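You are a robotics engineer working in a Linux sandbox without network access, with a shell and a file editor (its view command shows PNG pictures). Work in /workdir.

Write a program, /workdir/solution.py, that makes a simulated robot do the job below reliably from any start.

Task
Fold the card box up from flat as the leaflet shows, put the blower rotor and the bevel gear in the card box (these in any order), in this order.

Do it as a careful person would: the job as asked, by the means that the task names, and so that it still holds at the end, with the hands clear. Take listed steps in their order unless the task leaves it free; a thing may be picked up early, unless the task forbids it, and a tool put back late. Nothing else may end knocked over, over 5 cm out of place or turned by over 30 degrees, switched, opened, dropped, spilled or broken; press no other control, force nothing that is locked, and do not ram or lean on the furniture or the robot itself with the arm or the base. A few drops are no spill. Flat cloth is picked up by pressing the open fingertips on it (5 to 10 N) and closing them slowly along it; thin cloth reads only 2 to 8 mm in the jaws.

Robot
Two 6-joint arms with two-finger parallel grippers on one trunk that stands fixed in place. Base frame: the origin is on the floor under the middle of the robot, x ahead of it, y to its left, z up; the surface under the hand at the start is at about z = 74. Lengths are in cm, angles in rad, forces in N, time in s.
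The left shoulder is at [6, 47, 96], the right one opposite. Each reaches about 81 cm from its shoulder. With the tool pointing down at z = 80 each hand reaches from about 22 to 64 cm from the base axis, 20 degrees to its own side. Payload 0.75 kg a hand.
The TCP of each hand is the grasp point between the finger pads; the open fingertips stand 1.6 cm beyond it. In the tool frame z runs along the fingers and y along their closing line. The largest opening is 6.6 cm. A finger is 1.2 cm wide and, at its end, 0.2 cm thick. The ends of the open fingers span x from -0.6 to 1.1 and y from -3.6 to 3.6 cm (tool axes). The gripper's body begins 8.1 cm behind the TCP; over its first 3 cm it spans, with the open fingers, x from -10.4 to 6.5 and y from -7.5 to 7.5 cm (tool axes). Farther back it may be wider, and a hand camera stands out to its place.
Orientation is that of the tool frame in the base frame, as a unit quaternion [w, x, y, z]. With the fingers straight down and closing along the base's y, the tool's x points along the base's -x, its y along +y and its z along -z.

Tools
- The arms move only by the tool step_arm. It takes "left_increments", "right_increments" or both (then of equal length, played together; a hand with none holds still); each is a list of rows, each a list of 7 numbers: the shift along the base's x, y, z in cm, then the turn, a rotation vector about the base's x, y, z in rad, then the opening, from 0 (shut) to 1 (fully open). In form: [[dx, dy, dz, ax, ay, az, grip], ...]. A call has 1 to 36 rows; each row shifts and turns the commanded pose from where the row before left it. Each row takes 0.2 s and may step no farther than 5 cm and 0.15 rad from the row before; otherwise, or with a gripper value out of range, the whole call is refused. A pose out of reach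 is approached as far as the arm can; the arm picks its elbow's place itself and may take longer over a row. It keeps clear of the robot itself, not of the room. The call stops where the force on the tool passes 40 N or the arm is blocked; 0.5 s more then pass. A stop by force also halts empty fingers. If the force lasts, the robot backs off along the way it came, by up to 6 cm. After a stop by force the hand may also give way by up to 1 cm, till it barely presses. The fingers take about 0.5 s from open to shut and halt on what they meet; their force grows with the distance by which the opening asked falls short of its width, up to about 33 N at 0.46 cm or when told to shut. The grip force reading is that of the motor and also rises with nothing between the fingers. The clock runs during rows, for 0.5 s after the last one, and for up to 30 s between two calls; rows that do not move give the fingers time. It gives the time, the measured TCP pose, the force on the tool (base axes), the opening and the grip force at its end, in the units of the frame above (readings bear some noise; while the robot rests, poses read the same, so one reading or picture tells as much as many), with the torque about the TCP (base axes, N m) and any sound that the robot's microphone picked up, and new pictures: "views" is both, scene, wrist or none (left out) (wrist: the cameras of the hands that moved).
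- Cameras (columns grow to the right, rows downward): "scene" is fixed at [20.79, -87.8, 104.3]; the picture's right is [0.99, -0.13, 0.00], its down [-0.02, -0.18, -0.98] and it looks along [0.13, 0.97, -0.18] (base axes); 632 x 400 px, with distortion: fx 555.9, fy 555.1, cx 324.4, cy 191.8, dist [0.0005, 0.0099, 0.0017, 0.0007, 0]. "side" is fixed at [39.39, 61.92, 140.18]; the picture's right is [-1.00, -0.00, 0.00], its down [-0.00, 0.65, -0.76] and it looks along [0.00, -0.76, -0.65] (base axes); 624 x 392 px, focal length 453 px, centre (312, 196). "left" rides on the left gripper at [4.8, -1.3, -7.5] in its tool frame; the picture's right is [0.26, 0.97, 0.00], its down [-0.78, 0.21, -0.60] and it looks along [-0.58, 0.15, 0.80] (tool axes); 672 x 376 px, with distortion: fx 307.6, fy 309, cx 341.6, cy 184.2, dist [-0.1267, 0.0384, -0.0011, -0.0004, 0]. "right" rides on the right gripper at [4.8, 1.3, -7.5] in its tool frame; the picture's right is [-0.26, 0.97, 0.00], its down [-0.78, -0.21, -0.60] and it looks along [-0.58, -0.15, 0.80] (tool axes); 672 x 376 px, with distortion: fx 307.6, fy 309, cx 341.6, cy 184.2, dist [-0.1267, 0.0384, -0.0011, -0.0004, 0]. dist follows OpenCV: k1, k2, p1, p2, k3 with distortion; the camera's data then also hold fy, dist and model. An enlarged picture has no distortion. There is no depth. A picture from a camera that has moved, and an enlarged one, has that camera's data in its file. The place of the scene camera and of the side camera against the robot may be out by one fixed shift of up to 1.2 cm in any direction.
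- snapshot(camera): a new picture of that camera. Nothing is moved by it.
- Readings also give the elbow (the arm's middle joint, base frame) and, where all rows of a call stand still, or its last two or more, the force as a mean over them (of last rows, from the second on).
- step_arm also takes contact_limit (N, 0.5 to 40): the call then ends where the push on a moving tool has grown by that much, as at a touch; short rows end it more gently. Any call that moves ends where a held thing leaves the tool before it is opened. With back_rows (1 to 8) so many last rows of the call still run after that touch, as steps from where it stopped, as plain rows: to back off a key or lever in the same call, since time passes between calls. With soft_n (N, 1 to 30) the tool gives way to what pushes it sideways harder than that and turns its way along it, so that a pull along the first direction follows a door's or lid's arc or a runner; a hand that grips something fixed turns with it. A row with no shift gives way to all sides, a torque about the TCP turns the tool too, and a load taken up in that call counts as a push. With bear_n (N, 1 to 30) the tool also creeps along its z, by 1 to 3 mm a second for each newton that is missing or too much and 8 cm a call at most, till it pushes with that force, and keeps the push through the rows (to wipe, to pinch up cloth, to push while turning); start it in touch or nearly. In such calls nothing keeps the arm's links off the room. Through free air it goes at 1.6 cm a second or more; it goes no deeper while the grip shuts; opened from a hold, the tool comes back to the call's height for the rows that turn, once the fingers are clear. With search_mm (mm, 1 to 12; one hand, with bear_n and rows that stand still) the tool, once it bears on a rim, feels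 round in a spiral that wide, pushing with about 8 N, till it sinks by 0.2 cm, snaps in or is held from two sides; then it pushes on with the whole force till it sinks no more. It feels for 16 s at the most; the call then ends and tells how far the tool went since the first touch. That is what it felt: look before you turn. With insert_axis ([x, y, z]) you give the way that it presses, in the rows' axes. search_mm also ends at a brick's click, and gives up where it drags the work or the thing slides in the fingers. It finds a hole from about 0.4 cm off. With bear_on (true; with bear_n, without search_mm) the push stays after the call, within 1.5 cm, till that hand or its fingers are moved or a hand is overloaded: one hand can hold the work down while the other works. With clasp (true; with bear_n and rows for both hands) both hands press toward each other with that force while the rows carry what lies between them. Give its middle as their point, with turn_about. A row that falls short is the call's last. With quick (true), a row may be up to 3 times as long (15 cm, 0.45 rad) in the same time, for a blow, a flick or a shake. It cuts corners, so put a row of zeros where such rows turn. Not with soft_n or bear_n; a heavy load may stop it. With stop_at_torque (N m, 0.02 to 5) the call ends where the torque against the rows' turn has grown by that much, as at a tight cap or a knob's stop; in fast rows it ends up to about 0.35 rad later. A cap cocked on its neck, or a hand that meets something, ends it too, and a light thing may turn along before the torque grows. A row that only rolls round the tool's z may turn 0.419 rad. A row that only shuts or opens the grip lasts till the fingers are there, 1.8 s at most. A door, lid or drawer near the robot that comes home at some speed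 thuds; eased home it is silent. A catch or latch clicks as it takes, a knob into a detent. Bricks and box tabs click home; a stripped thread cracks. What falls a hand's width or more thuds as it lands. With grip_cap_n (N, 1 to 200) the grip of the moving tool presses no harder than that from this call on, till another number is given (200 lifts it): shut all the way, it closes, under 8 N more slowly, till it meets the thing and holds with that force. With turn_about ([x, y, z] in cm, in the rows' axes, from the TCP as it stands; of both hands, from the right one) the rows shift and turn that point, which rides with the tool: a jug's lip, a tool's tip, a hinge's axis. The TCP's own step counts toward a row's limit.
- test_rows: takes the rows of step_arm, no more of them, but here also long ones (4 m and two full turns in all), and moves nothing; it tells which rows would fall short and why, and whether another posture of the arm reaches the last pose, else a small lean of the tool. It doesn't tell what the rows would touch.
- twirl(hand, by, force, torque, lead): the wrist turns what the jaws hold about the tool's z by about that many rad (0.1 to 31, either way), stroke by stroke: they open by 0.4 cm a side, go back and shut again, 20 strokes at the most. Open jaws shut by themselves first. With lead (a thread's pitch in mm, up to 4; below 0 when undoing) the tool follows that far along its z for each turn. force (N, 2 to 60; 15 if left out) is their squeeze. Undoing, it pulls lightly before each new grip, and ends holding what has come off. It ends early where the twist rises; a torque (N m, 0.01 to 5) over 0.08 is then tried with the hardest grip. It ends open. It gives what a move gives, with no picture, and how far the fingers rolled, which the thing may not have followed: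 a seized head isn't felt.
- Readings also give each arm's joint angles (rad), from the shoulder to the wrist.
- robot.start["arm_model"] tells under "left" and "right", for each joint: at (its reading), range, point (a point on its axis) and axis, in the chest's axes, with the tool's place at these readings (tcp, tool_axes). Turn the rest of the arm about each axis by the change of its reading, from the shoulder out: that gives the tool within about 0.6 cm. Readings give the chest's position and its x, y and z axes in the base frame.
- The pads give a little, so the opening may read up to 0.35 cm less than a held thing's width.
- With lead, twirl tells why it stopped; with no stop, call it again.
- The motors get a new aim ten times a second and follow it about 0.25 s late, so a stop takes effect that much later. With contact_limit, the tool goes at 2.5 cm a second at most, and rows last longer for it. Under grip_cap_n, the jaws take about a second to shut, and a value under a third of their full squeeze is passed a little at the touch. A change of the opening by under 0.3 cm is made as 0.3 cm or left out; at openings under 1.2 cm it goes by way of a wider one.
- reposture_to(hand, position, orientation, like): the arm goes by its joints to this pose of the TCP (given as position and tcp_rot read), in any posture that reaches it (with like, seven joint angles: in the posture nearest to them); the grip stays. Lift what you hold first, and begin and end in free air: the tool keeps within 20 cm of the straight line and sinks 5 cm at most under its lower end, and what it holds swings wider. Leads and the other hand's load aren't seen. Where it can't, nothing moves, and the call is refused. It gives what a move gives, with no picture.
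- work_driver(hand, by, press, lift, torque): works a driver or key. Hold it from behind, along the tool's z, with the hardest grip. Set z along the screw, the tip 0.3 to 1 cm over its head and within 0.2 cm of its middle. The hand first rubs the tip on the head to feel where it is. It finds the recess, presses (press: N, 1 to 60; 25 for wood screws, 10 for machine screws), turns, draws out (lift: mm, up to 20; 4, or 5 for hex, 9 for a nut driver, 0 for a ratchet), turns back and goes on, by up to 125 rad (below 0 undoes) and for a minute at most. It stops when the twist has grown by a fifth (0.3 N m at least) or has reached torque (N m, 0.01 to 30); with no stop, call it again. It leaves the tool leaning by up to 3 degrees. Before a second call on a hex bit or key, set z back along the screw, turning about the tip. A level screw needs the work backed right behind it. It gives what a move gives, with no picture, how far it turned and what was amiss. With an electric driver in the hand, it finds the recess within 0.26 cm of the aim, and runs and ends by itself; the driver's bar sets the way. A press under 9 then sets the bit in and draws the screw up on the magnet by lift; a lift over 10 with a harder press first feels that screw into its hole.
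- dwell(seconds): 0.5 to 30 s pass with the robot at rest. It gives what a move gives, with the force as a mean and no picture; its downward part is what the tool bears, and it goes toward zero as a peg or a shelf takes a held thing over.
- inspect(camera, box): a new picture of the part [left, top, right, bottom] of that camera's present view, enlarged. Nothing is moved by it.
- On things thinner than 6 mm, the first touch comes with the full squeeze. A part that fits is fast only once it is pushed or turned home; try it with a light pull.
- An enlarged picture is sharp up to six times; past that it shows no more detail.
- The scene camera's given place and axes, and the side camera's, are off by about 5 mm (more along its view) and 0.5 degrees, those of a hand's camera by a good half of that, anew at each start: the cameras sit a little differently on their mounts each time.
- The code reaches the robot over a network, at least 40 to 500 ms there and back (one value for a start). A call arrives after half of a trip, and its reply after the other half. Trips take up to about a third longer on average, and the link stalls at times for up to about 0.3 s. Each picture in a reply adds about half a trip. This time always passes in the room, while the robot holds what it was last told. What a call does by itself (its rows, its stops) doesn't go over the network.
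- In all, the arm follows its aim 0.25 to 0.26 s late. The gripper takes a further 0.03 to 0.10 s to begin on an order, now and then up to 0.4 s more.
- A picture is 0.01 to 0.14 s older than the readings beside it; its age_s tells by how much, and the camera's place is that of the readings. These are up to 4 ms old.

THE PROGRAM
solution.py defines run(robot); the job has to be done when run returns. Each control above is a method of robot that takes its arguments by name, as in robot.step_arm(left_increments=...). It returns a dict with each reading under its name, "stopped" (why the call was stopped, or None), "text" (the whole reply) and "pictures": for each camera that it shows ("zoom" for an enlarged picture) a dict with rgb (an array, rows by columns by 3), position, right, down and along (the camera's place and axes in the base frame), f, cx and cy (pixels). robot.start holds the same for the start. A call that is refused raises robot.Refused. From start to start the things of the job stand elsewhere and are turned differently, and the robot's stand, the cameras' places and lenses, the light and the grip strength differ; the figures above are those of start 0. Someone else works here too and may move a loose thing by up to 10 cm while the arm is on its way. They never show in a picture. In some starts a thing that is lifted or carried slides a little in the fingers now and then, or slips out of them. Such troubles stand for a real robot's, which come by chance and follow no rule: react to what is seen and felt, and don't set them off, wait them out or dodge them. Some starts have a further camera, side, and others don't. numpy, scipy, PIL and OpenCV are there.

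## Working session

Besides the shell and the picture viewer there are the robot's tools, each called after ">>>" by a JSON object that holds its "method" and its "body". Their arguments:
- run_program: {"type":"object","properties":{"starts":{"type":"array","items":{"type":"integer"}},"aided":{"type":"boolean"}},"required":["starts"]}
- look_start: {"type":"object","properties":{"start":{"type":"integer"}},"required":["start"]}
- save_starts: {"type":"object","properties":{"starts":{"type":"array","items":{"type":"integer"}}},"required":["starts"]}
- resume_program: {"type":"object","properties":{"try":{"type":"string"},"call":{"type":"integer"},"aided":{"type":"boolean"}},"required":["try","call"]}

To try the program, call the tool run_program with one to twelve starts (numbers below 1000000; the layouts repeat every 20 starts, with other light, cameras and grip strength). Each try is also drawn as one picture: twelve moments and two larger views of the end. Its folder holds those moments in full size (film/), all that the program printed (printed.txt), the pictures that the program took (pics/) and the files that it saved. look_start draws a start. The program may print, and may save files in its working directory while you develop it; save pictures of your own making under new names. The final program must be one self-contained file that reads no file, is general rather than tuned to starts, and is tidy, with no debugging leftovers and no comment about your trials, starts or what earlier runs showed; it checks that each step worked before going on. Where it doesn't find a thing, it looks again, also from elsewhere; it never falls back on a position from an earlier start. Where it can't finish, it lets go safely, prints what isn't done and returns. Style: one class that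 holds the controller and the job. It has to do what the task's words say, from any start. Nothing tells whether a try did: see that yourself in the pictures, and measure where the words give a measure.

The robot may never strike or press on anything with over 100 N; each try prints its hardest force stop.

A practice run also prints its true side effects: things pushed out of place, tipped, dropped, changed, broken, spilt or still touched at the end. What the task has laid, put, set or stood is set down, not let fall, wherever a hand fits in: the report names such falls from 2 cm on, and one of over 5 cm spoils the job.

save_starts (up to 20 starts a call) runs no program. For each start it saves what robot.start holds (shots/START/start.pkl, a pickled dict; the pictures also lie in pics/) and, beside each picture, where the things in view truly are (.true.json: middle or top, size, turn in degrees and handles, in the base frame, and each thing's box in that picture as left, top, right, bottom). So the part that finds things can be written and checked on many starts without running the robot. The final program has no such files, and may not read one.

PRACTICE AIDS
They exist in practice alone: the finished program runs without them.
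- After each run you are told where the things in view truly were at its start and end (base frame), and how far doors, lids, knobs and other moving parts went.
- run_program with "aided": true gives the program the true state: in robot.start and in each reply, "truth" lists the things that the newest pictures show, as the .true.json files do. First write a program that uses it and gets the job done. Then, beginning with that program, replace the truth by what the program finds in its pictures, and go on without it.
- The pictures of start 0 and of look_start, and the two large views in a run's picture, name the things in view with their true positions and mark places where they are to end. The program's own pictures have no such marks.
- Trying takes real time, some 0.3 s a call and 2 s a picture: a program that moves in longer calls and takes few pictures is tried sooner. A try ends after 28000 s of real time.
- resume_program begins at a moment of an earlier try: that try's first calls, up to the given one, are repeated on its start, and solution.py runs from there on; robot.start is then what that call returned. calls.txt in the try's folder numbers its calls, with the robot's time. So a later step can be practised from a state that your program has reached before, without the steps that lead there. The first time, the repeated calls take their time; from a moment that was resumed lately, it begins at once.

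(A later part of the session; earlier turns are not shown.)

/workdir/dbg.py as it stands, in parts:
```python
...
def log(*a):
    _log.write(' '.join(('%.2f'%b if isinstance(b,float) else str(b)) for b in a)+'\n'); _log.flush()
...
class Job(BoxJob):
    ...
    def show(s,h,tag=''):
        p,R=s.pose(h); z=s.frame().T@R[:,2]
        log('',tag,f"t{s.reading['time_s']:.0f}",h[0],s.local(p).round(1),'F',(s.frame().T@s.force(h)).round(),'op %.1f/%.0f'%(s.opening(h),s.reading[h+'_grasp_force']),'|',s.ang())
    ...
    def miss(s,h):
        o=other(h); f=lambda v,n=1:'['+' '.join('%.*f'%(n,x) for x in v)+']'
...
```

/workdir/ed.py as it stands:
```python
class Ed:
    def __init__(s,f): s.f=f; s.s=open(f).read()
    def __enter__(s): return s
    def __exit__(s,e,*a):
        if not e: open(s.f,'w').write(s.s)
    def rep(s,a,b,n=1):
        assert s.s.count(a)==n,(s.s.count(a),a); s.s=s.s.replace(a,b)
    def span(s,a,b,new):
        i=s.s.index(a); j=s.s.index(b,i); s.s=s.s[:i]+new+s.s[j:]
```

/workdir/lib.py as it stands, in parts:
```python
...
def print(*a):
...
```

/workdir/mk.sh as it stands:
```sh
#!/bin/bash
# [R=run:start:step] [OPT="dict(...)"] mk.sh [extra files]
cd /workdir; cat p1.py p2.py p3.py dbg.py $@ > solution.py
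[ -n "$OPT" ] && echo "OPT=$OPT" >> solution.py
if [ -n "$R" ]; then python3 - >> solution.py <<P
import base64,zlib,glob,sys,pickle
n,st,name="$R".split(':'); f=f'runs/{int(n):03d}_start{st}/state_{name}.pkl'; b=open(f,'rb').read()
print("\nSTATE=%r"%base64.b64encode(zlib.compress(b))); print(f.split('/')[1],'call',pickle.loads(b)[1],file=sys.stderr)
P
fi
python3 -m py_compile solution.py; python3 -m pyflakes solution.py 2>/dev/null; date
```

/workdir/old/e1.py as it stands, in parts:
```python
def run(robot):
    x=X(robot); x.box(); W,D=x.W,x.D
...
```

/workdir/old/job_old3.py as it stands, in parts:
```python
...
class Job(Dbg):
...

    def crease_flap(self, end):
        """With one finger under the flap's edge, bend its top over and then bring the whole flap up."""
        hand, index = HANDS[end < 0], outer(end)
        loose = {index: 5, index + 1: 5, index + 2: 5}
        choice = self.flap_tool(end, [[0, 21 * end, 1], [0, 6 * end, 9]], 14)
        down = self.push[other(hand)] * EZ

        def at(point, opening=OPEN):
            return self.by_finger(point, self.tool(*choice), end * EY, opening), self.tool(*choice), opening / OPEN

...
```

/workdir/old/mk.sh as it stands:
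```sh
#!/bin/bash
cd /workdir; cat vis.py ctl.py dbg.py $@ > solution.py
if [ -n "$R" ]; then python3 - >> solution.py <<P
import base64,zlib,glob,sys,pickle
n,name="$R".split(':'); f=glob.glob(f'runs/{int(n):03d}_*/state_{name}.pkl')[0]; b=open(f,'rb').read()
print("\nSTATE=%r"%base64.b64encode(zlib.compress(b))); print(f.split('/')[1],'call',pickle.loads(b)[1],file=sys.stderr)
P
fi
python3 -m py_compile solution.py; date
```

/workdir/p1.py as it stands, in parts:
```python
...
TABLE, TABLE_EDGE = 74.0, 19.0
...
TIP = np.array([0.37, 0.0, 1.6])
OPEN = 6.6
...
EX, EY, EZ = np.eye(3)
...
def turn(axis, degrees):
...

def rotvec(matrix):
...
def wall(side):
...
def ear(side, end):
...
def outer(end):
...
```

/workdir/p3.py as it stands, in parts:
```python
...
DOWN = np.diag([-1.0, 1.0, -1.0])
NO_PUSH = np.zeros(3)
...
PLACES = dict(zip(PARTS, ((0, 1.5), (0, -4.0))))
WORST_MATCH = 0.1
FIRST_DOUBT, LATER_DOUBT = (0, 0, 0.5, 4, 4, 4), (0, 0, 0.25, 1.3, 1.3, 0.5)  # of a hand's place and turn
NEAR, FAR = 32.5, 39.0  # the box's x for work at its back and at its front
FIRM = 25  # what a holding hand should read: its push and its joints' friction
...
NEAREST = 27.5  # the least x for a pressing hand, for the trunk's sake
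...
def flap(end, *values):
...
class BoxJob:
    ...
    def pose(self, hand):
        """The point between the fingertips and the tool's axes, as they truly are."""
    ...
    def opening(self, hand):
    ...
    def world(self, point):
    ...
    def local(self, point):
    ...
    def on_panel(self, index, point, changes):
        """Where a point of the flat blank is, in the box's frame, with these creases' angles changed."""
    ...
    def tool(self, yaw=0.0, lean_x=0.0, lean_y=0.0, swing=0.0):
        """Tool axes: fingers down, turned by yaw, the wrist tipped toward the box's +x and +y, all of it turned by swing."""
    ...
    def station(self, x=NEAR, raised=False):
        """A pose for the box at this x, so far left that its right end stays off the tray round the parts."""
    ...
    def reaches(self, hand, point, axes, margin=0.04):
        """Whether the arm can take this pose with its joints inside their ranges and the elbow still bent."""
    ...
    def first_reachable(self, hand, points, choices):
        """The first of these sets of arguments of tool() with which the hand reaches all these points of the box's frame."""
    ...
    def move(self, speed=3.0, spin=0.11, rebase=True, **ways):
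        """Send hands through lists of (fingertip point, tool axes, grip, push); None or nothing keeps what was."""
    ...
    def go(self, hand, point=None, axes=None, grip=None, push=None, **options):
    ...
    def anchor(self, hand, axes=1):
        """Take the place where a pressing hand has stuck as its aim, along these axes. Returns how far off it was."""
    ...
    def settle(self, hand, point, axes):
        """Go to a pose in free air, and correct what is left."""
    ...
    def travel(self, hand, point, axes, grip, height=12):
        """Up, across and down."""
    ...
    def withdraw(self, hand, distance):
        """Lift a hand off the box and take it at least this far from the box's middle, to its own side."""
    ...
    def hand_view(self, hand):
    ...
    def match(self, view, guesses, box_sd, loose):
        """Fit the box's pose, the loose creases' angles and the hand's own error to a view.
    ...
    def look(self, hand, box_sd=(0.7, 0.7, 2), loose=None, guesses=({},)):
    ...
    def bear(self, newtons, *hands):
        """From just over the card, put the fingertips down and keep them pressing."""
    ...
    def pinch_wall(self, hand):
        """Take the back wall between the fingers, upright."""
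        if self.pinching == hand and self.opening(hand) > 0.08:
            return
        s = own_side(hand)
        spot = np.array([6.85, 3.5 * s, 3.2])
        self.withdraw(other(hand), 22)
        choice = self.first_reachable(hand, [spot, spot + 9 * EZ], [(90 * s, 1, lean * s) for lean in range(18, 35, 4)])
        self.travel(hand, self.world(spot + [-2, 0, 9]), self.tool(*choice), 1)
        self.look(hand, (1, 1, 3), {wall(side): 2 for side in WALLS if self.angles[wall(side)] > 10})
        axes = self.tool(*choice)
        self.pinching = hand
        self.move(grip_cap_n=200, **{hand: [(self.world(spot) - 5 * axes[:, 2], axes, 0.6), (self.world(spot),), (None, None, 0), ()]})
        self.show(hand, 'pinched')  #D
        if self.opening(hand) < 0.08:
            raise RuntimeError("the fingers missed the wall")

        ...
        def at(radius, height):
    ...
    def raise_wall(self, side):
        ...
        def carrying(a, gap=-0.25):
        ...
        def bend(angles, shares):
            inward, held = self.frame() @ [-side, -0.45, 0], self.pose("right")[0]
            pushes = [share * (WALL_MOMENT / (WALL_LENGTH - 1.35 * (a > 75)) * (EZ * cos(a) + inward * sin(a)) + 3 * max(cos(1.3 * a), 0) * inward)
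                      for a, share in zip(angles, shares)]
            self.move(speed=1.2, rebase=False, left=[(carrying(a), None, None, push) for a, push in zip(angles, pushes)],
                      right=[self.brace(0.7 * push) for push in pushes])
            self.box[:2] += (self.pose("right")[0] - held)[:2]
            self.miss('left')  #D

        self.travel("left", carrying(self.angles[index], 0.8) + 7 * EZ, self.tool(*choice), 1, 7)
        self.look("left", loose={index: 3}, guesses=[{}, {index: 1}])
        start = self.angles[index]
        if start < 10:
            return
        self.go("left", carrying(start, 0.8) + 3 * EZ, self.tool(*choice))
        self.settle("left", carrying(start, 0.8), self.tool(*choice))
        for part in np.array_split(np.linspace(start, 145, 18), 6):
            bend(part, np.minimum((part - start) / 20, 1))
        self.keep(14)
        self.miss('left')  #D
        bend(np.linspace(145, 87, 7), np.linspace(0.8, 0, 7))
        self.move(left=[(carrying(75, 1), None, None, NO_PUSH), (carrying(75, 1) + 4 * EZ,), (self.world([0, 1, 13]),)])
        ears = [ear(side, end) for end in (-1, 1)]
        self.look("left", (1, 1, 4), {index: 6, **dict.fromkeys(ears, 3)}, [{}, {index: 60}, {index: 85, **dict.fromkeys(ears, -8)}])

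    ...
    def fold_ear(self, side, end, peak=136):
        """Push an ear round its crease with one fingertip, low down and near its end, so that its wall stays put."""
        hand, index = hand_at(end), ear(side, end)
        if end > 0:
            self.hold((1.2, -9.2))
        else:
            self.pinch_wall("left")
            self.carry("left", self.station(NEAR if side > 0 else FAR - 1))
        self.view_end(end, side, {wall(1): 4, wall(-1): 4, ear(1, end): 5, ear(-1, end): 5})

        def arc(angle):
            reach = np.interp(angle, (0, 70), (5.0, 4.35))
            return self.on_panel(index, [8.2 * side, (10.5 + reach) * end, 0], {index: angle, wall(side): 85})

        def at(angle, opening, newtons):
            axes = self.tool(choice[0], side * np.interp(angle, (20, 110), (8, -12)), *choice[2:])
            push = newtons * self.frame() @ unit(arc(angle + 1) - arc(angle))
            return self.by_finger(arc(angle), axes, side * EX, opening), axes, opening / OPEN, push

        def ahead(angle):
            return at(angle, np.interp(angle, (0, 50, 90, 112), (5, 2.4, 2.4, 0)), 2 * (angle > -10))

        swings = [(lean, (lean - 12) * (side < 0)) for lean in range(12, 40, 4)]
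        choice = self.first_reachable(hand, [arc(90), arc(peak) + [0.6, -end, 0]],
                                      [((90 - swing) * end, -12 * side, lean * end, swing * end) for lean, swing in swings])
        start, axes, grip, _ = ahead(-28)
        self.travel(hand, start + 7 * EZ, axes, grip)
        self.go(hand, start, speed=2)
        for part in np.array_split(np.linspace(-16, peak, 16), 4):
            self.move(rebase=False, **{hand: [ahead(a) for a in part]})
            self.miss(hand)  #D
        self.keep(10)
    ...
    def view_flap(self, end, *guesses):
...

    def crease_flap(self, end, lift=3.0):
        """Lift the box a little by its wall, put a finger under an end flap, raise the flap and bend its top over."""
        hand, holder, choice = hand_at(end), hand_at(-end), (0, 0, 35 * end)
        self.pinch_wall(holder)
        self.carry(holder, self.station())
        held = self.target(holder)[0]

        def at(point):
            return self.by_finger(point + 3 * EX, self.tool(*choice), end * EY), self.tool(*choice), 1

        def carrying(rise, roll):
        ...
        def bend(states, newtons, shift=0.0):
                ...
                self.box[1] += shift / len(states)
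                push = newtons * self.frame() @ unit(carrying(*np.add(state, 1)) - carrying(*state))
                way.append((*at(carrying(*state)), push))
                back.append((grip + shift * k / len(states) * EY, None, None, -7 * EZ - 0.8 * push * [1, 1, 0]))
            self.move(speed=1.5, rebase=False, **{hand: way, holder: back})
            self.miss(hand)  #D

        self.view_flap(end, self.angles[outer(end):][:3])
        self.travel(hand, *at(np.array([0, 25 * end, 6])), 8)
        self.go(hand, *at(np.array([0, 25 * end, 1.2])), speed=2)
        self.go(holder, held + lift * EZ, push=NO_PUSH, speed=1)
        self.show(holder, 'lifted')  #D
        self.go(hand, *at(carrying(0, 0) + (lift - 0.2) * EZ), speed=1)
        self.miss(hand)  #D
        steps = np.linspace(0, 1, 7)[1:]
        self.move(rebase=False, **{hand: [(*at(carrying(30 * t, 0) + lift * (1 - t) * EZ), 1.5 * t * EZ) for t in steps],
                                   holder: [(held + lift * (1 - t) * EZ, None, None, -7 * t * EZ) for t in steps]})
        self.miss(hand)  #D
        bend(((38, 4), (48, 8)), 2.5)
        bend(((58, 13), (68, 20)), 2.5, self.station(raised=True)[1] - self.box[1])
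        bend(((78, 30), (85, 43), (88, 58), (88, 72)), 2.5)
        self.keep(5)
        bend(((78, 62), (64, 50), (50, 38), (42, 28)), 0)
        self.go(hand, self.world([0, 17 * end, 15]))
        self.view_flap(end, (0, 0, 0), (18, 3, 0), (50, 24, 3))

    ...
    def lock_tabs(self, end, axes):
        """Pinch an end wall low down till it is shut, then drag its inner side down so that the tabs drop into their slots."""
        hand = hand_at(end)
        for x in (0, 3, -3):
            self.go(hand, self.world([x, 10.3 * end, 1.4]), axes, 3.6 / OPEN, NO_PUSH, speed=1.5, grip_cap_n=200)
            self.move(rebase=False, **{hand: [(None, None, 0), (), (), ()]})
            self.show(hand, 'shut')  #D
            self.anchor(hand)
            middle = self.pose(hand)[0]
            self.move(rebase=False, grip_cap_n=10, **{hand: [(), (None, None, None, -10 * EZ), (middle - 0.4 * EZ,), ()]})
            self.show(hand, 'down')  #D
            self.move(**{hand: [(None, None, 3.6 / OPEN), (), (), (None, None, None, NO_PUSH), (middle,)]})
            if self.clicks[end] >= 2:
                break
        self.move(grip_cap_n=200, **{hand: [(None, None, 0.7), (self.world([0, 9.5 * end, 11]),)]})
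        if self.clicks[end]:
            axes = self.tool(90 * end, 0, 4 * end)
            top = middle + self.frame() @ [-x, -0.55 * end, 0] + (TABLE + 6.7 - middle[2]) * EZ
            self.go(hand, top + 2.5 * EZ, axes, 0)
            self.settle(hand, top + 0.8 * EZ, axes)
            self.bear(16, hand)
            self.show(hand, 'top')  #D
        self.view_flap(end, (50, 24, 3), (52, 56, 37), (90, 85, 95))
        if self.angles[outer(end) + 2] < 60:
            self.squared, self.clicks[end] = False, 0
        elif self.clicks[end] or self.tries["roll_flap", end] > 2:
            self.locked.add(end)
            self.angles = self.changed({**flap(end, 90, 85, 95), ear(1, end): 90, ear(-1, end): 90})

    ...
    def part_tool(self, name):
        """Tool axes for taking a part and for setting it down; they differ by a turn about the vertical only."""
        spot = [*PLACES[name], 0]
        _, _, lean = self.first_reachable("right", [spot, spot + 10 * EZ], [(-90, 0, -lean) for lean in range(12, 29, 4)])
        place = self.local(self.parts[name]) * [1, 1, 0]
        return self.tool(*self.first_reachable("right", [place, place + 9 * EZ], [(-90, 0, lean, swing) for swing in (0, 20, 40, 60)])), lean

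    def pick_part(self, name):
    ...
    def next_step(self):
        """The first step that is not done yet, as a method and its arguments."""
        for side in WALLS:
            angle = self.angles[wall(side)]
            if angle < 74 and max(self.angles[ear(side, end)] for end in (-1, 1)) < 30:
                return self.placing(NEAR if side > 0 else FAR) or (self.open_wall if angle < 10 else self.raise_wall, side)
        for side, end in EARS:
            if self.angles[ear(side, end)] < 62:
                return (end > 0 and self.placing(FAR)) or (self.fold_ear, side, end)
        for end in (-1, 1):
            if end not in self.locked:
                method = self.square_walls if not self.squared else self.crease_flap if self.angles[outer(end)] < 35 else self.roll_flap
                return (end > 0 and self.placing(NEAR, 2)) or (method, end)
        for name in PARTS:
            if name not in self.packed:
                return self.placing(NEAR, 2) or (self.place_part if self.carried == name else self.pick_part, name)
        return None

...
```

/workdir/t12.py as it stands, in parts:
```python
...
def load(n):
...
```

```bash
cd /workdir; sed -n '/STEP 24/,$p' runs/076_start3/log.txt | cut -c1-250; echo; sed -n '/STEP 22/,$p' runs/076_start13/log.txt | cut -c1-250 | head -30; echo; sed -n '/STEP 17/,/STEP 18/p' runs/076_start0/log.txt | tail -12 | cut -c1-200
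```

```text
STEP 24 pick_part blower rotor call 360 t767 | F86 B90 rf90 lf90 rb90 lb90 Ro90 Rt89 Ri90 Lo90 Lt86 Li93 box[32.3  6.8 -1. ] t0
 axes right (-90, 0, -12)
 axes right (-90, 0, -12, 0)
 part blower rotor 0.96 [ 23.64 -26.29  74.  ] [24.0, -26.8, 75.7]
 part blower rotor 0.93 [ 23.98 -26.75  74.  ] [24.0, -26.8, 75.7]
  # ["right hand out of reach, approached as far as the arm can: row 3 (row 3: the arm would meet the robot's body; short by 1.2 cm and 0.017 rad)"]
 touch [0.01 0.06 1.4 ] t786 r [ -7.  -33.5   1.4] F [-1.  0.  2.] op 6.1/0 | F86 B90 rf90 lf90 rb90 lb90 Ro90 Rt89 Ri90 Lo90 Lt86 Li93 box[32.4  6.8 -1. ] t0
FAILED RuntimeError('a finger has landed on something beside the blower rotor') ['pick_part:1152'] F86 B90 rf90 lf90 rb90 lb90 Ro90 Rt89 Ri90 Lo90 Lt86 Li93 box[32.4  6.8 -1. ] t0
 pic 59
STEP 25 survey  call 371 t786 | F86 B90 rf90 lf90 rb90 lb90 Ro90 Rt89 Ri90 Lo90 Lt86 Li93 box[32.4  6.8 -1. ] t0
 look60 l 35+330/47 258+322/3 box [-0.8 -0.6 -0.3] dz 0.08 w [ 2.2  0.7 -4.1] F83 B84 rf90 lf90 rb90 lb90 Ro91 Rt85 Ri95 Lo89 Lt85 Li95
 look61 l 32+316/89 912+155/4 box [-1.1 -0.7 -0.9] dz 0.08 w [ 2.3  0.4 -4.1] F83 B86 rf90 lf90 rb90 lb90 Ro92 Rt85 Ri95 Lo91 Lt85 Li95
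 look62 r 27+280/62 box [-1.1 -0.7 -0.9] dz -0.13 w [-5.5 -1.1  0.1] F83 B86 rf90 lf90 rb90 lb90 Ro92 Rt85 Ri95 Lo91 Lt85 Li95
 look63 r 875+16/0 box [-1.1 -0.7 -0.9] dz -0.06 w [-0.6  0.4  0.8] F83 B86 rf90 lf90 rb90 lb90 Ro92 Rt85 Ri95 Lo91 Lt85 Li95
 part blower rotor 0.90 [ 23.87 -28.7   74.  ] [24.0, -26.8, 75.7]
 part bevel gear 0.80 [ 24.56 -20.27  74.  ] [25.0, -18.9, 75.6]
STEP 26 pick_part blower rotor call 378 t797 | F86 B90 rf90 lf90 rb90 lb90 Ro90 Rt89 Ri90 Lo90 Lt86 Li93 box[32.4  6.8 -1. ] t0
 axes right (-90, 0, -12)
 axes right (-90, 0, -12, 0)
 part blower rotor 0.81 [ 24.15 -27.41  74.  ] [24.0, -26.8, 75.7]
 part blower rotor 0.98 [ 24.33 -27.12  74.  ] [24.0, -26.8, 75.7]
  # ["right hand out of reach, approached as far as the arm can: row 3 (row 3: the arm would meet the robot's body; short by 1.1 cm and 0.017 rad)"]
 touch [0.05 0.   1.48] t820 r [ -5.8 -33.4   1.5] F [-1.  1.  3.] op 6.1/0 | F86 B90 rf90 lf90 rb90 lb90 Ro90 Rt89 Ri90 Lo90 Lt86 Li93 box[32.4  6.8 -1. ] t0
FAILED RuntimeError('a finger has landed on something beside the blower rotor') ['pick_part:1152'] F86 B90 rf90 lf90 rb90 lb90 Ro90 Rt89 Ri90 Lo90 Lt86 Li93 box[32.4  6.8 -1. ] t0
 pic 66
stop

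STEP 22 pick_part blower rotor call 366 t634 | F85 B89 rf90 lf90 rb90 lb90 Ro90 Rt80 Ri99 Lo90 Lt86 Li93 box[31.4 10.   0. ] t0
 axes right (-90, 0, -12)
 axes right (-90, 0, -12, 0)
 part blower rotor 0.93 [ 19.27 -14.79  74.  ] [19.7, -15.0, 75.7]
  # ["right hand out of reach, approached as far as the arm can: row 7 (row 7: the arm would meet the robot's body; short by 0.8 cm and 0.0 rad)"]
FAILED RuntimeError('a pose was out of reach') ['pick_part:1138', 'travel:666', 'move:634'] F85 B89 rf90 lf90 rb90 lb90 Ro90 Rt80 Ri99 Lo90 Lt86 Li93 box[31.5 10.   0. ] t0
 pic 54
STEP 23 survey  call 372 t644 | F85 B89 rf90 lf90 rb90 lb90 Ro90 Rt80 Ri99 Lo90 Lt86 Li93 box[31.5 10.   0. ] t0
 look55 l 87+296/71 1060+20/2 box [-0.4  1.  -0.3] dz -0.82 w [0.4 2.2 1.8] F83 B87 rf90 lf90 rb90 lb90 Ro90 Rt85 Ri95 Lo91 Lt85 Li95
 look56 l 32+334/96 1022+176/0 box [-0.5  0.1  0.3] dz -0.87 w [0.  2.  1.7] F85 B85 rf90 lf90 rb90 lb90 Ro90 Rt85 Ri95 Lo90 Lt85 Li95
 look57 r 28+262/43 box [-0.5  0.1  0.3] dz -0.06 w [-1.1  0.5 -0.3] F85 B85 rf90 lf90 rb90 lb90 Ro90 Rt85 Ri95 Lo90 Lt85 Li95
 look58 r 577+156/0 box [-0.5  0.1  0.3] dz -0.02 w [-0.3  1.4 -0.2] F85 B85 rf90 lf90 rb90 lb90 Ro90 Rt85 Ri95 Lo90 Lt85 Li95
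 part blower rotor 0.93 [ 19.43 -14.95  74.  ] [19.7, -15.0, 75.7]
 part bevel gear 0.88 [ 27.07 -17.16  74.  ] [27.1, -17.9, 75.6]
STEP 24 pick_part blower rotor call 379 t652 | F85 B89 rf90 lf90 rb90 lb90 Ro90 Rt80 Ri99 Lo90 Lt86 Li93 box[31.5 10.   0. ] t0
 axes right (-90, 0, -12)
 axes right (-90, 0, -12, 0)
 part blower rotor 0.73 [ 18.88 -15.01  74.  ] [19.7, -15.0, 75.7]
  # ["right hand out of reach, approached as far as the arm can: row 5 (row 5: the arm would meet the robot's body; short by 2.4 cm and 0.0 rad)"]
FAILED RuntimeError('a pose was out of reach') ['pick_part:1138', 'travel:666', 'move:634'] F85 B89 rf90 lf90 rb90 lb90 Ro90 Rt80 Ri99 Lo90 Lt86 Li93 box[31.5 10.   0. ] t0
 pic 60
stop

 shut t442 r [  0.6 -10.8   1.7] F [ 1.  0. 11.] op 0.8/32 | F84 B87 rf90 lf85 rb90 lb89 Ro90 Rt69 Ri111 box[33.   9.9  0. ] t0
  # ['heard: click, click']
 down t444 r [  0.6 -10.8   1.1] F [-2. -1. 12.] op 0.9/10 | F84 B87 rf90 lf85 rb90 lb89 Ro90 Rt80 Ri100 box[33.   9.9  0. ] t0
  # ['stops so far: 2, the hardest at 47 N', 'stopped in row 1 (right hand): the force on the tool passed its limit at 40 N (the readings are from after the stop); the commanded pose is now the measur
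    ~r n4 d[ 0.7 -1.2 -1.6] max0.6 F[2. 9. 5.] push[ 0. -4. -2.] at[  0.2 -10.5   2.8]
    ~r n1 d[-0.5  0.9 -0.9] max0.9 F[0. 1. 3.] push[0. 0. 0.] at[  0.3 -10.5   1.7]
    ~r n4 d[-0.   0.2  0. ] max0.2 F[ 1.  0. 11.] push[0. 0. 0.] at[  0.6 -10.8   1.7]
    ~r n5 d[-0.2 -1.2 -1.9] max0.7 F[-2. -1. 12.] push[  0.   0. -10.] at[  0.6 -10.8   1.1]
    ~r n6 d[0.6 1.2 2.9] max1.5 F[ 0.  1. -1.] push[0. 0. 0.] at[  0.5 -11.3   0.6]
FAILED RuntimeError('a move was stopped') ['roll_flap:1093', 'lock_tabs:1106', 'move:629'] F84 B87 rf90 lf85 rb90 lb89 Ro90 Rt80 Ri99 box[33.   9.9  0. ] t0
 pic 45
STEP 18 survey  call 262 t445 | F84 B87 rf90 lf85 rb90 lb89 Ro90 Rt80 Ri99 box[33.   9.9  0. ] t0
```

```bash
cd /workdir; grep -l "test_rows" *.py | head; grep -rh -A3 "test_rows" runs/0[0-6]*/calls.txt | head -10 | cut -c1-300; ls *.py | tr '\n' ' '
```

```text
lib.py
74 74.0 s test_rows
--
1 0.1 s test_rows
2 0.2 s test_rows
3 0.3 s test_rows
4 0.5 s test_rows
5 0.6 s test_rows
6 0.7 s test_rows
7 0.9 s test_rows
8 1.0 s test_rows
cal.py cal2.py cal3.py cat.py ctl.py dbg.py draw.py e1.py ed.py fing.py job.py kin.py lay.py lib.py mont.py off.py p1.py p2.py p3.py rect.py solution.py t1.py t10.py t11.py t12.py t13.py t14.py t2.py t3.py t4.py t5.py t6.py t7.py t8.py t9.py vis.py 
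```

```bash
cd /workdir; grep -n -B6 -A12 "test_rows" lib.py | head -50; cat e1.py | head -40
```

```text
85-    def press(s,h,N=10,step=.3,mx=20):
86-        for i in range(mx):
87-            if s.F(h)[2]>=N: break
88-            s.go(h,s.ctip(h)+[0,0,-step])
89-    def test(s,h,p,R,g=0):
90-        d=np.array(p)-R[:,2]*TIP-s.p[h]
91:        return s.r.test_rows(**{h+'_increments':[[*map(float,d),*map(float,lg(R@s.R[h].T)),g]]})['text']


def run_(x):
    x.raise_wall(1)
```

```bash
cd /workdir; cat > e2.py <<'E'


def run_(x):
    def test(h,point,axes):
        axes=x.twist[h].T@axes; pos=point-x.offset[h]-axes@TIP
        p0,R0=x.aim[h]; mid=np.r_[pos[:2]+[4,0],TABLE+14]
        rows=[[*map(float,mid-p0),*map(float,rotvec(axes@R0.T)),1],[*map(float,pos-mid),0,0,0,1]]
        return x.robot.test_rows(**{h+'_increments':rows})
    x.withdraw('left',22)
    r=test('right',np.array([30,-15,74.]),DOWN); log({k:v for k,v in r.items()})
    r=test('right',np.array([20,-15,74.]),DOWN); log({k:v for k,v in r.items()})
    for y in (-5,-30):
      for lean in (-12,-20,-28):
        out=[]
        for swing in (0,30,60,90,120):
            lo,hi=15,31; ax=turn(EZ,swing)@turn(EX,-lean)@turn(EZ,-90)@DOWN
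            for _ in range(4):
                m=(lo+hi)/2; t=test('right',np.array([m,y,74.]),ax)['text']
                if 'short' in t: lo=m; why='B' if 'body' in t else 'j'
                else: hi=m
            out.append((swing,hi,why, bool(x.reaches('right',np.array([hi,y,74.]),ax))))
        log(y,lean,out)
E
R=76:13:22 ./mk.sh e2.py
```

```text
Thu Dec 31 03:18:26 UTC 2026076_start13 call 366
```

>>> {"method": "resume_program", "body": {"try": "076_start13", "call": 366, "aided": true}}

```text
start 13: the program ran to its end; ended at 649 s after 123 calls; force stops 0; side effects: om tray was pushed out of place; om box back is still touched; picture: runs/077_start13/film.png
truly, at the start (base frame, cm): card box middle [35.3, 26.6, 74.1], turned -66.0 degrees; blower rotor middle [22.0, -6.6, 75.7], turned -100.0 degrees; card box inside top [35.6, 26.8, 74.3], turned -66.0 degrees; bevel gear middle [29.9, -7.9, 75.6], turned -100.0 degrees; order tray middle [25.9, -7.2, 74.6], turned -100.0 degrees; card box right front ear middle [31.9, 10.4, 74.1], turned to 0.0 degrees (shut 90.0, open 0.0); card box left back ear middle [38.6, 42.9, 74.1], turned to 0.0 degrees (shut 90.0, open 0.0); card box left outer wall middle [29.5, 39.4, 74.1], turned to 0.0 degrees (shut 90.0, open 0.0); card box left wall top middle [28.1, 42.6, 74.1], turned to 0.0 degrees (shut 90.0, open 0.0); card box right inner wall middle [43.8, 7.6, 74.1], turned to 0.0 degrees (shut 90.0, open 0.0); card box right wall top middle [42.4, 10.7, 74.1], turned to 0.0 degrees (shut 90.0, open 0.0); card box back wall middle [44.2, 30.7, 74.1], turned to 0.0 degrees (shut 90.0, open 0.0); card box left inner wall middle [26.7, 45.7, 74.1], turned to 0.0 degrees (shut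 90.0, open 0.0); card box right outer wall middle [41.0, 13.9, 74.1], turned to 0.0 degrees (shut 90.0, open 0.0); card box front wall middle [26.3, 22.6, 74.1], turned to 0.0 degrees (shut 90.0, open 0.0); card box left front ear middle [20.9, 35.0, 74.1], turned to 0.0 degrees (shut 90.0, open 0.0)
truly, at the end (base frame, cm): card box middle [31.5, 9.9, 74.2], turned -90.0 degrees; blower rotor middle [19.7, -15.0, 75.7], turned -112.0 degrees; card box inside top [31.9, 9.9, 74.3], turned -90.0 degrees; bevel gear middle [27.1, -17.9, 75.6], turned -112.0 degrees; card box back wall middle [38.2, 10.0, 77.3], turned to 88.9 degrees (shut 90.0, open 0.0); card box right back ear middle [35.2, -0.6, 77.2], turned to 89.6 degrees (shut 90.0, open 0.0); card box right inner wall middle [31.5, -0.2, 77.5], turned to 98.7 degrees (shut 90.0, open 0.0); card box right wall top middle [31.5, -0.6, 80.5], turned to 80.5 degrees (shut 90.0, open 0.0); card box right outer wall middle [31.5, -0.9, 77.3], turned to 89.6 degrees (shut 90.0, open 0.0); card box right front ear middle [27.6, -0.6, 77.4], turned to 89.6 degrees (shut 90.0, open 0.0); card box front wall middle [24.6, 9.9, 77.3], turned to 84.8 degrees (shut 90.0, open 0.0); card box left back ear middle [35.2, 20.5, 77.2], turned to 89.6 degrees (shut 90.0, open 0.0); card box left inner wall middle [31.5, 20.1, 77.4], turned to 93.3 degrees (shut 90.0, open 0.0); card box left wall top middle [31.5, 20.5, 80.5], turned to 86.0 degrees (shut 90.0, open 0.0); card box left outer wall middle [31.5, 20.8, 77.3], turned to 89.5 degrees (shut 90.0, open 0.0); card box left front ear middle [27.6, 20.4, 77.4], turned to 89.5 degrees (shut 90.0, open 0.0)
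truly, parts that move: card box right front ear turns from 90 (shut) to 0 (open) degrees: 0 at the start, -12.6 to 157.3 on the way, 89.6 at the end; card box left back ear turns from 90 (shut) to 0 (open) degrees: 0 at the start, -14.6 to 148.7 on the way, 89.6 at the end; card box left outer wall turns from 90 (shut) to 0 (open) degrees: 0 at the start, -0.1 to 90.4 on the way, 89.5 at the end; card box left wall top turns from 90 (shut) to 0 (open) degrees: 0 at the start, 0 to 92.2 on the way, 86 at the end; card box right inner wall turns from 90 (shut) to 0 (open) degrees: 0 at the start, -0.4 to 109.5 on the way, 98.7 at the end; card box right wall top turns from 90 (shut) to 0 (open) degrees: 0 at the start, -0.7 to 95.4 on the way, 80.5 at the end; card box back wall turns from 90 (shut) to 0 (open) degrees: 0 at the start, 0 to 141.9 on the way, 88.9 at the end; card box left inner wall turns from 90 (shut) to 0 (open) degrees: 0 at the start, 0 to 107 on the way, 93.3 at the end
```

```bash
cd /workdir; ls runs | tail -3; cat runs/077_start13/log.txt | cut -c1-400
```

```text
076_start13
076_start3
077_start13
{'stopped': None, 'text': 'every row is in reach', 'every row is in reach': '', 'truth': [{'name': 'card box', 'centre': [31.5, 10.0, 74.2], 'size': [21.6, 13.3, 0.3], 'yaw': -90.0, 'tilt': 0, 'foot_top_z': [74.0, 74.3]}, {'name': 'blower rotor', 'centre': [19.7, -15.0, 75.7], 'size': [4.4, 4.4, 2.6], 'yaw': -112.0, 'tilt': 0, 'foot_top_z': [74.4, 77.0]}, {'name': 'card box inside', 'top': [31.9, 
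{'stopped': None, 'text': "right hand would fall short: row 2 (row 2: the arm would meet the robot's body; short by 1.7 cm and 0.0 rad; no clear posture reaches the last pose from here; it does with the tool turned by [-0.192, 0.175, 0.0] rad about the base axes)", 'right hand would fall short': "row 2 (row 2: the arm would meet the robot's body; short by 1.7 cm and 0.0 rad; no clear posture reach
-5 -12 [(0, 26.0, 'B', True), (30, 23.0, 'B', True), (60, 21.0, 'B', True), (90, 20.0, 'B', True), (120, 21.0, 'B', True)]
-5 -20 [(0, 26.0, 'B', True), (30, 23.0, 'B', True), (60, 20.0, 'B', True), (90, 19.0, 'B', True), (120, 20.0, 'B', True)]
-5 -28 [(0, 26.0, 'B', True), (30, 23.0, 'B', True), (60, 19.0, 'B', True), (90, 18.0, 'B', True), (120, 19.0, 'B', True)]
-30 -12 [(0, 26.0, 'B', True), (30, 23.0, 'B', True), (60, 21.0, 'B', True), (90, 20.0, 'B', True), (120, 21.0, 'B', True)]
-30 -20 [(0, 26.0, 'B', True), (30, 23.0, 'B', True), (60, 20.0, 'B', True), (90, 19.0, 'B', True), (120, 20.0, 'B', True)]
-30 -28 [(0, 26.0, 'B', True), (30, 23.0, 'B', True), (60, 19.0, 'B', True), (90, 18.0, 'B', True), (120, 19.0, 'B', True)]
```

```bash
cd /workdir; sed -n '/STEP 16/,$p' runs/076_start1/log.txt | cut -c1-250 | head -24; cat > t15.py <<'E'
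from t12 import *
x,T=load(1)
print([ (a,round(x.station(a)[1],1)) for a in (28,29,30,31,32.5,34,36,37,38,39,40)])
end=-1
for side,xs in ((1,(29,30.5,32,33.5)),(-1,(36.5,38,39.5))):
  for bx in xs:
    for hd in (-10,-5,0,5):
        out=[]
        for lean,swing in ((28,0),(36,0),(40,0),(36,15),(40,15),(36,24),(40,28)):
            best=0
            for cy in np.arange(16,32,.5):
                x.box=np.array([bx,cy,hd]); index=ear(side,end)
                arc=lambda a:x.on_panel(index,[8.2*side,(10.5+4.35)*end,0],{index:a,wall(side):85})
                ax=x.tool((90-swing)*end,-12*side,lean*end,swing*end)
                if all(x.reaches('right',x.world(p),ax) for p in (arc(90),arc(136)+[.6,-end,0])): best=cy
                else: break
            out.append(best)
        print(side,bx,hd,out)
E
python3 t15.py
```

```text
STEP 16 fold_ear 1 -1 call 251 t372 | F73 B91 rf87 lf78 rb-1 lb81 box[39.  19.5  2. ] t0
 carried t375 l [6.4 3.6 3.5] F [ 5. -3.  5.] op 0.2/33 | F73 B92 rf87 lf78 rb-1 lb81 box[33.1 23.8  2. ] t0
 look40 r 13+165/105 box [-0.2  0.3 -1.7] dz 0.03 w [ 2.   2.9 -2.8] F73 B87 rf82 lf79 rb-1 lb80
 unreachable right [array([  2.45, -10.65,   2.07]), array([ 4.27, -6.48,  1.97])] (-90, -12, -12, 0) [32.93 24.06  0.34]
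FAILED RuntimeError('the work lies out of reach') ['fold_ear:1004', 'first_reachable:574'] F73 B92 rf87 lf78 rb-1 lb81 box[33.1 23.8  2. ] t0
 pic 41
STEP 17 survey  call 256 t377 | F73 B92 rf87 lf78 rb-1 lb81 box[33.1 23.8  2. ] t0
 look42 l 24+183/148 24+183/148 25+182/148 box [0.9 1.2 2.3] dz -0.08 w [-5.6  2.2  3.7] F71 B83 rf83 lf78 rb-5 lb78
 look43 l 35+163/174 35+162/174 59+156/156 box [-0.2  0.4  4.6] dz -0.00 w [-4.5  2.9  3.7] F70 B84 rf82 lf80 rb-5 lb80
 look44 r 123+271/20 box [-0.2  0.4  4.6] dz 0.10 w [ 4.8  1.3 -2.8] F70 B84 rf82 lf80 rb-5 lb80
 look45 r 111+40/11 box [-0.2  0.4  4.6] dz 0.12 w [ 4.3  0.2 -3.1] F70 B84 rf82 lf80 rb-5 lb80
 part blower rotor 0.93 [25.65 -8.43 74.  ] [25.9, -7.7, 75.7]
 part bevel gear 0.85 [ 29.5  -14.75  74.  ] [30.0, -14.5, 75.6]
STEP 18 fold_ear 1 -1 call 263 t385 | F73 B85 rf87 lf78 rb-1 lb81 box[33.  23.9  1. ] t0
 axes left (90, 1, 18)
 look46 l 15+165/100 box [-0.4 -0.1  0.3] dz 0.05 w [-4.7  1.7  3.8] F71 B83 rf82 lf80 rb-5 lb80
 pinched t401 l [6.9 3.5 3.2] F [-4.  2.  3.] op 0.2/33 | F73 B90 rf87 lf78 rb-1 lb81 box[33.6 23.7  3. ] t0
 carried t402 l [6.9 3.5 3.2] F [-3.  2.  8.] op 0.2/33 | F73 B90 rf87 lf78 rb-1 lb81 box[33.6 23.7  3. ] t0
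 look47 r 16+161/112 box [-0.2  0.3 -1.7] dz -0.00 w [ 1.9  3.2 -2.8] F73 B86 rf82 lf80 lb80
 unreachable right [array([  2.45, -10.65,   2.07]), array([ 4.27, -6.48,  1.97])] (-90, -12, -12, 0) [33.37 23.97  1.26]
FAILED RuntimeError('the work lies out of reach') ['fold_ear:1004', 'first_reachable:574'] F73 B90 rf87 lf78 rb-1 lb81 box[33.6 23.7  3. ] t0
 pic 48
STEP 19 survey  call 270 t406 | F73 B90 rf87 lf78 rb-1 lb81 box[33.6 23.7  3. ] t0
 look49 l 26+182/181 26+182/181 26+182/181 box [0.8 1.2 1.9] dz -0.06 w [-5.6  2.2  3.8] F71 B83 rf82 lf79 rb-5 lb78
[(28, 23.9), (29, 23.9), (30, 23.9), (31, 23.9), (32.5, 23.9), (34, 23.9), (36, 22.2), (37, 21.3), (38, 19.6), (39, 17.9), (40, 17.0)]
1 29 -10 [0, 16.0, 0, 0, 0, 0, 0]
1 29 -5 [24.5, 26.5, 27.5, 0, 0, 0, 0]
1 29 0 [24.0, 26.0, 26.5, 0, 0, 0, 0]
1 29 5 [23.0, 25.0, 25.5, 25.5, 26.0, 0, 0]
1 30.5 -10 [20.0, 26.5, 0, 0, 0, 0, 0]
1 30.5 -5 [24.0, 26.0, 26.5, 0, 0, 0, 0]
1 30.5 0 [23.5, 25.0, 26.0, 25.0, 16.0, 0, 0]
1 30.5 5 [22.5, 24.0, 25.0, 24.5, 25.5, 0, 0]
1 32 -10 [23.5, 26.0, 0, 0, 0, 0, 0]
1 32 -5 [23.0, 25.0, 26.0, 0, 0, 0, 0]
1 32 0 [22.5, 24.5, 25.0, 24.5, 25.5, 0, 0]
1 32 5 [21.5, 23.5, 24.0, 24.0, 25.0, 23.5, 0]
1 33.5 -10 [23.0, 25.0, 26.0, 0, 0, 0, 0]
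1 33.5 -5 [22.5, 24.5, 25.5, 0, 0, 0, 0]
1 33.5 0 [22.0, 23.5, 24.5, 24.0, 25.0, 0, 0]
1 33.5 5 [21.0, 22.5, 23.0, 23.0, 24.0, 23.0, 0]
-1 36.5 -10 [21.5, 23.5, 24.5, 25.5, 26.0, 25.5, 19.0]
-1 36.5 -5 [20.5, 23.0, 24.0, 25.0, 26.0, 25.5, 26.5]
-1 36.5 0 [19.5, 22.0, 23.0, 24.5, 25.5, 25.5, 26.5]
-1 36.5 5 [18.5, 20.5, 21.5, 23.5, 24.5, 25.0, 26.0]
-1 38 -10 [20.5, 23.0, 24.0, 24.5, 25.5, 25.0, 23.5]
-1 38 -5 [19.5, 22.0, 23.0, 24.0, 25.0, 25.0, 26.0]
-1 38 0 [19.0, 21.0, 22.0, 23.5, 24.5, 24.5, 26.0]
-1 38 5 [17.5, 19.5, 20.5, 22.5, 23.5, 24.0, 25.5]
-1 39.5 -10 [19.5, 22.0, 23.0, 24.0, 25.0, 24.5, 25.5]
-1 39.5 -5 [19.0, 21.0, 22.0, 23.5, 24.5, 24.0, 25.5]
-1 39.5 0 [17.5, 20.0, 21.0, 22.5, 23.5, 23.5, 25.0]
-1 39.5 5 [16.5, 18.5, 19.5, 21.5, 22.5, 23.0, 24.5]
```

```bash
cd /workdir; cp p3.py p3_076.bak; python3 - <<'E'
from ed import Ed
with Ed('p3.py') as e:
    # pinch
    e.rep('''        self.move(grip_cap_n=200, **{hand: [(self.world(spot) - 5 * axes[:, 2], axes, 0.6), (self.world(spot),), (None, None, 0), ()]})
''','''        self.move(**{hand: [(self.world(spot) - 5 * axes[:, 2], axes, 0.6), (self.world(spot),)]})
        self.move(rebase=False, grip_cap_n=200, **{hand: [(None, None, 0), ()]})
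        self.anchor(hand)
''')
    # raise_wall
    e.rep('''        self.travel("left", carrying(self.angles[index], 0.8) + 7 * EZ, self.tool(*choice), 1, 7)
        self.look("left", loose={index: 3}, guesses=[{}, {index: 1}])
        start = self.angles[index]
        if start < 10:
            return
        self.go("left", carrying(start, 0.8) + 3 * EZ, self.tool(*choice))
        self.settle("left", carrying(start, 0.8), self.tool(*choice))
''','''        self.travel("left", carrying(self.angles[index], 0.8) + 7 * EZ, self.tool(*choice), 1, 7)
        self.look("left", loose={index: 3}, guesses=[{}, {index: 1}])
        start = self.angles[index]
        if not 10 < start < UPRIGHT:
            return
        beside = carrying(start, np.interp(start, (30, 70), (0.8, 1.8)))
        self.go("left", beside + 3 * EZ, self.tool(*choice))
        self.settle("left", beside, self.tool(*choice))
''')
    e.rep('if angle < 74 and','if angle < UPRIGHT and')
    e.rep('WORST_MATCH = 0.1\n','WORST_MATCH = 0.1\nUPRIGHT = 74  # the least angle at which a long wall may be left\n')
    # ears
    e.rep('self.station(NEAR if side > 0 else FAR - 1))','self.station((NEAR if side > 0 else FAR) - 1.2))')
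    e.rep('for lean in range(12, 40, 4)]\n        choice','for lean in range(12, 41, 4)]\n        choice')
    # crease
    e.rep('def crease_flap(self, end, lift=3.0):\n        """Lift the box a little by','def crease_flap(self, end):\n        """Lift the box a little by')
    e.span('''        self.travel(hand, *at(np.array([0, 25 * end, 6])), 8)''','''        bend(((58, 13), (68, 20))''','''        edge = self.on_panel(outer(end) + 2, [0, 23.77 * end, 0], {})
        lift = max(5 - edge[2], 0)
        outside, under = (edge + [0, y * end, lift - 2.8] for y in (1.4, -1.8))
        self.travel(hand, *at(outside + [0, 1.5 * end, 6]), 10)
        self.go(holder, held + lift * EZ, push=NO_PUSH, speed=1.5)
        self.show(holder, 'lifted')  #D
        self.go(hand, *at(outside), speed=2)
        self.go(hand, *at(under), speed=1)
        self.miss(hand)  #D
        steps = np.linspace(0, 1, 9)[1:]
        self.move(rebase=False, **{hand: [(*at(under + t * (carrying(30, 0) - under)), 1.5 * t * EZ) for t in steps],
                                   holder: [(held + lift * (1 - t) * EZ, None, None, -7 * t * EZ) for t in steps]})
        self.miss(hand)  #D
        bend(((38, 4), (48, 8)), 2.5)
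        guesses = [(self.box, flap(end, *guess)) for guess in ((0, 0, 0), (50, 8, 7))]
        if self.match(self.hand_view(hand), guesses, (0.7, 0.7, 2), flap(end, 6, 5, 5)).angles[outer(end)] < 25:
            raise RuntimeError("the finger did not get under the flap")
''')
    # lock
    e.span('''        for x in (0, 3, -3):
            self.go(hand, self.world([x, 10.3''','''        self.view_flap(end, (50, 24, 3), (52''','''        for x in (0, -3, 3, 0, -2):
            self.go(hand, self.world([x, 10.3 * end, 1.4]), axes, 3.6 / OPEN, NO_PUSH, speed=1.5, grip_cap_n=200)
            self.move(rebase=False, **{hand: [(None, None, 0), (), (), ()]})
            self.show(hand, 'shut')  #D
            self.anchor(hand)
            middle = self.pose(hand)[0]
            if self.opening(hand) < 1.25:
                self.move(rebase=False, grip_cap_n=10, **{hand: [(), (None, None, None, -10 * EZ), (middle - 0.4 * EZ,), ()]})
                self.show(hand, 'down')  #D
                self.anchor(hand)
            self.move(**{hand: [(None, None, None, -2 * EZ), (), (None, None, 3.6 / OPEN), (), (), (middle, None, None, NO_PUSH)]})
            if self.clicks[end] >= 2:
                break
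        self.move(grip_cap_n=200, **{hand: [(None, None, 0.7), (self.world([0, 9.5 * end, 11]),)]})
        if self.clicks[end]:
            top = self.local(middle) * EY + [0, -0.55 * end, 6.7]
            axes = self.tool(*self.first_reachable(hand, [top - EZ, top + 4 * EZ],
                                                   [(yaw * end, 0, lean * end) for yaw in (90, 75, 60) for lean in (4, 8)]))
            self.go(hand, self.world(top + 2.5 * EZ), axes, 0)
            self.settle(hand, self.world(top + 0.8 * EZ), axes)
            self.bear(16, hand)
            self.show(hand, 'top')  #D
''')
    # parts
    e.rep('''        return self.tool(*self.first_reachable("right", [place, place + 9 * EZ], [(-90, 0, lean, swing) for swing in (0, 20, 40, 60)])), lean
''','''        swings = (0, 30, 60, 90) if self.parts[name][0] > NEAREST + 3 else (90, 70)
        return self.tool(*self.first_reachable("right", [place, place + 9 * EZ], [(-90, 0, lean, swing) for swing in swings])), lean
''')
    e.rep('[(-90, 0, -lean) for lean in range(12, 29, 4)]','[(-90, 0, -lean) for lean in range(15, 29, 4)]')
E
R=76:3:15 OPT="dict(maxfail=3)" ./mk.sh
```

```text
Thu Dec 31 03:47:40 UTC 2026076_start3 call 215
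```

>>> {"method": "resume_program", "body": {"try": "076_start3", "call": 215, "aided": true}}

```text
start 3: the program ran to its end; ended at 738 s after 143 calls; force stops 0; side effects: none; picture: runs/078_start3/film.png
truly, at the start (base frame, cm): card box middle [26.0, 19.8, 74.1], turned -66.0 degrees; blower rotor middle [25.2, -20.2, 75.7], turned -3.0 degrees; card box inside top [26.4, 19.9, 74.3], turned -66.0 degrees; bevel gear middle [25.6, -12.2, 75.6], turned -3.0 degrees; card box back wall middle [35.0, 23.8, 74.1], turned to 0.0 degrees (shut 90.0, open 0.0); card box left back ear middle [29.3, 36.0, 74.1], turned to 0.0 degrees (shut 90.0, open 0.0); card box left outer wall middle [20.3, 32.5, 74.1], turned to 0.0 degrees (shut 90.0, open 0.0); card box left wall top middle [18.9, 35.7, 74.1], turned to 0.0 degrees (shut 90.0, open 0.0); order tray middle [25.4, -16.2, 74.6], turned -3.0 degrees; card box right back ear middle [40.4, 11.4, 74.1], turned to 0.0 degrees (shut 90.0, open 0.0); card box right inner wall middle [34.6, 0.7, 74.1], turned to 0.0 degrees (shut 90.0, open 0.0); card box left inner wall middle [17.4, 38.8, 74.1], turned to 0.0 degrees (shut 90.0, open 0.0); card box right wall top middle [33.2, 3.8, 74.1], turned to 0.0 degrees (shut 90.0, open 0.0); box leaflet middle [63.5, 19.4, 87.3], turned -107.0 degrees; card box right outer wall middle [31.7, 7.0, 74.1], turned to 0.0 degrees (shut 90.0, open 0.0); card box right front ear middle [22.7, 3.5, 74.1], turned to 0.0 degrees (shut 90.0, open 0.0)
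truly, at the end (base frame, cm): card box middle [33.4, 7.0, 74.1], turned -90.0 degrees; blower rotor middle [32.7, 8.6, 75.6], turned -93.0 degrees; card box inside top [33.8, 7.0, 74.3], turned -90.0 degrees; bevel gear middle [32.5, 2.9, 75.5], turned -89.0 degrees; card box left wall top middle [33.3, 17.5, 80.5], turned to 86.5 degrees (shut 90.0, open 0.0); card box left outer wall middle [33.3, 17.9, 77.3], turned to 89.5 degrees (shut 90.0, open 0.0); card box left front ear middle [29.4, 17.5, 77.4], turned to 89.5 degrees (shut 90.0, open 0.0); card box left inner wall middle [33.3, 17.2, 77.4], turned to 92.9 degrees (shut 90.0, open 0.0); card box left back ear middle [37.0, 17.6, 77.3], turned to 89.6 degrees (shut 90.0, open 0.0); order tray middle [25.7, -17.4, 74.6], turned -4.0 degrees; card box right wall top middle [33.4, -3.5, 80.5], turned to 86.7 degrees (shut 90.0, open 0.0); folded teal t-shirt middle [52.2, -30.0, 79.2], turned -90.0 degrees; card box front wall middle [26.5, 7.0, 77.3], turned to 85.7 degrees (shut 90.0, open 0.0); card box back wall middle [40.1, 7.1, 77.3], turned to 88.3 degrees (shut 90.0, open 0.0); card box right outer wall middle [33.4, -3.8, 77.3], turned to 89.5 degrees (shut 90.0, open 0.0); card box right front ear middle [29.6, -3.5, 77.4], turned to 89.5 degrees (shut 90.0, open 0.0)
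truly, parts that move: card box back wall turns from 90 (shut) to 0 (open) degrees: 0 at the start, 0 to 144 on the way, 88.3 at the end; card box left back ear turns from 90 (shut) to 0 (open) degrees: 0 at the start, -21.2 to 152.8 on the way, 89.6 at the end; card box left outer wall turns from 90 (shut) to 0 (open) degrees: 0 at the start, 0 to 90.4 on the way, 89.5 at the end; card box left wall top turns from 90 (shut) to 0 (open) degrees: 0 at the start, 0 to 97 on the way, 86.5 at the end; card box right back ear turns from 90 (shut) to 0 (open) degrees: 0 at the start, -21.2 to 153.5 on the way, 89.6 at the end; card box right inner wall turns from 90 (shut) to 0 (open) degrees: 0 at the start, 0 to 108.1 on the way, 92.6 at the end; card box left inner wall turns from 90 (shut) to 0 (open) degrees: 0 at the start, 0 to 108.5 on the way, 92.9 at the end; card box right wall top turns from 90 (shut) to 0 (open) degrees: 0 at the start, 0 to 99.3 on the way, 86.7 at the end
The box is folded and both parts are in it.
```

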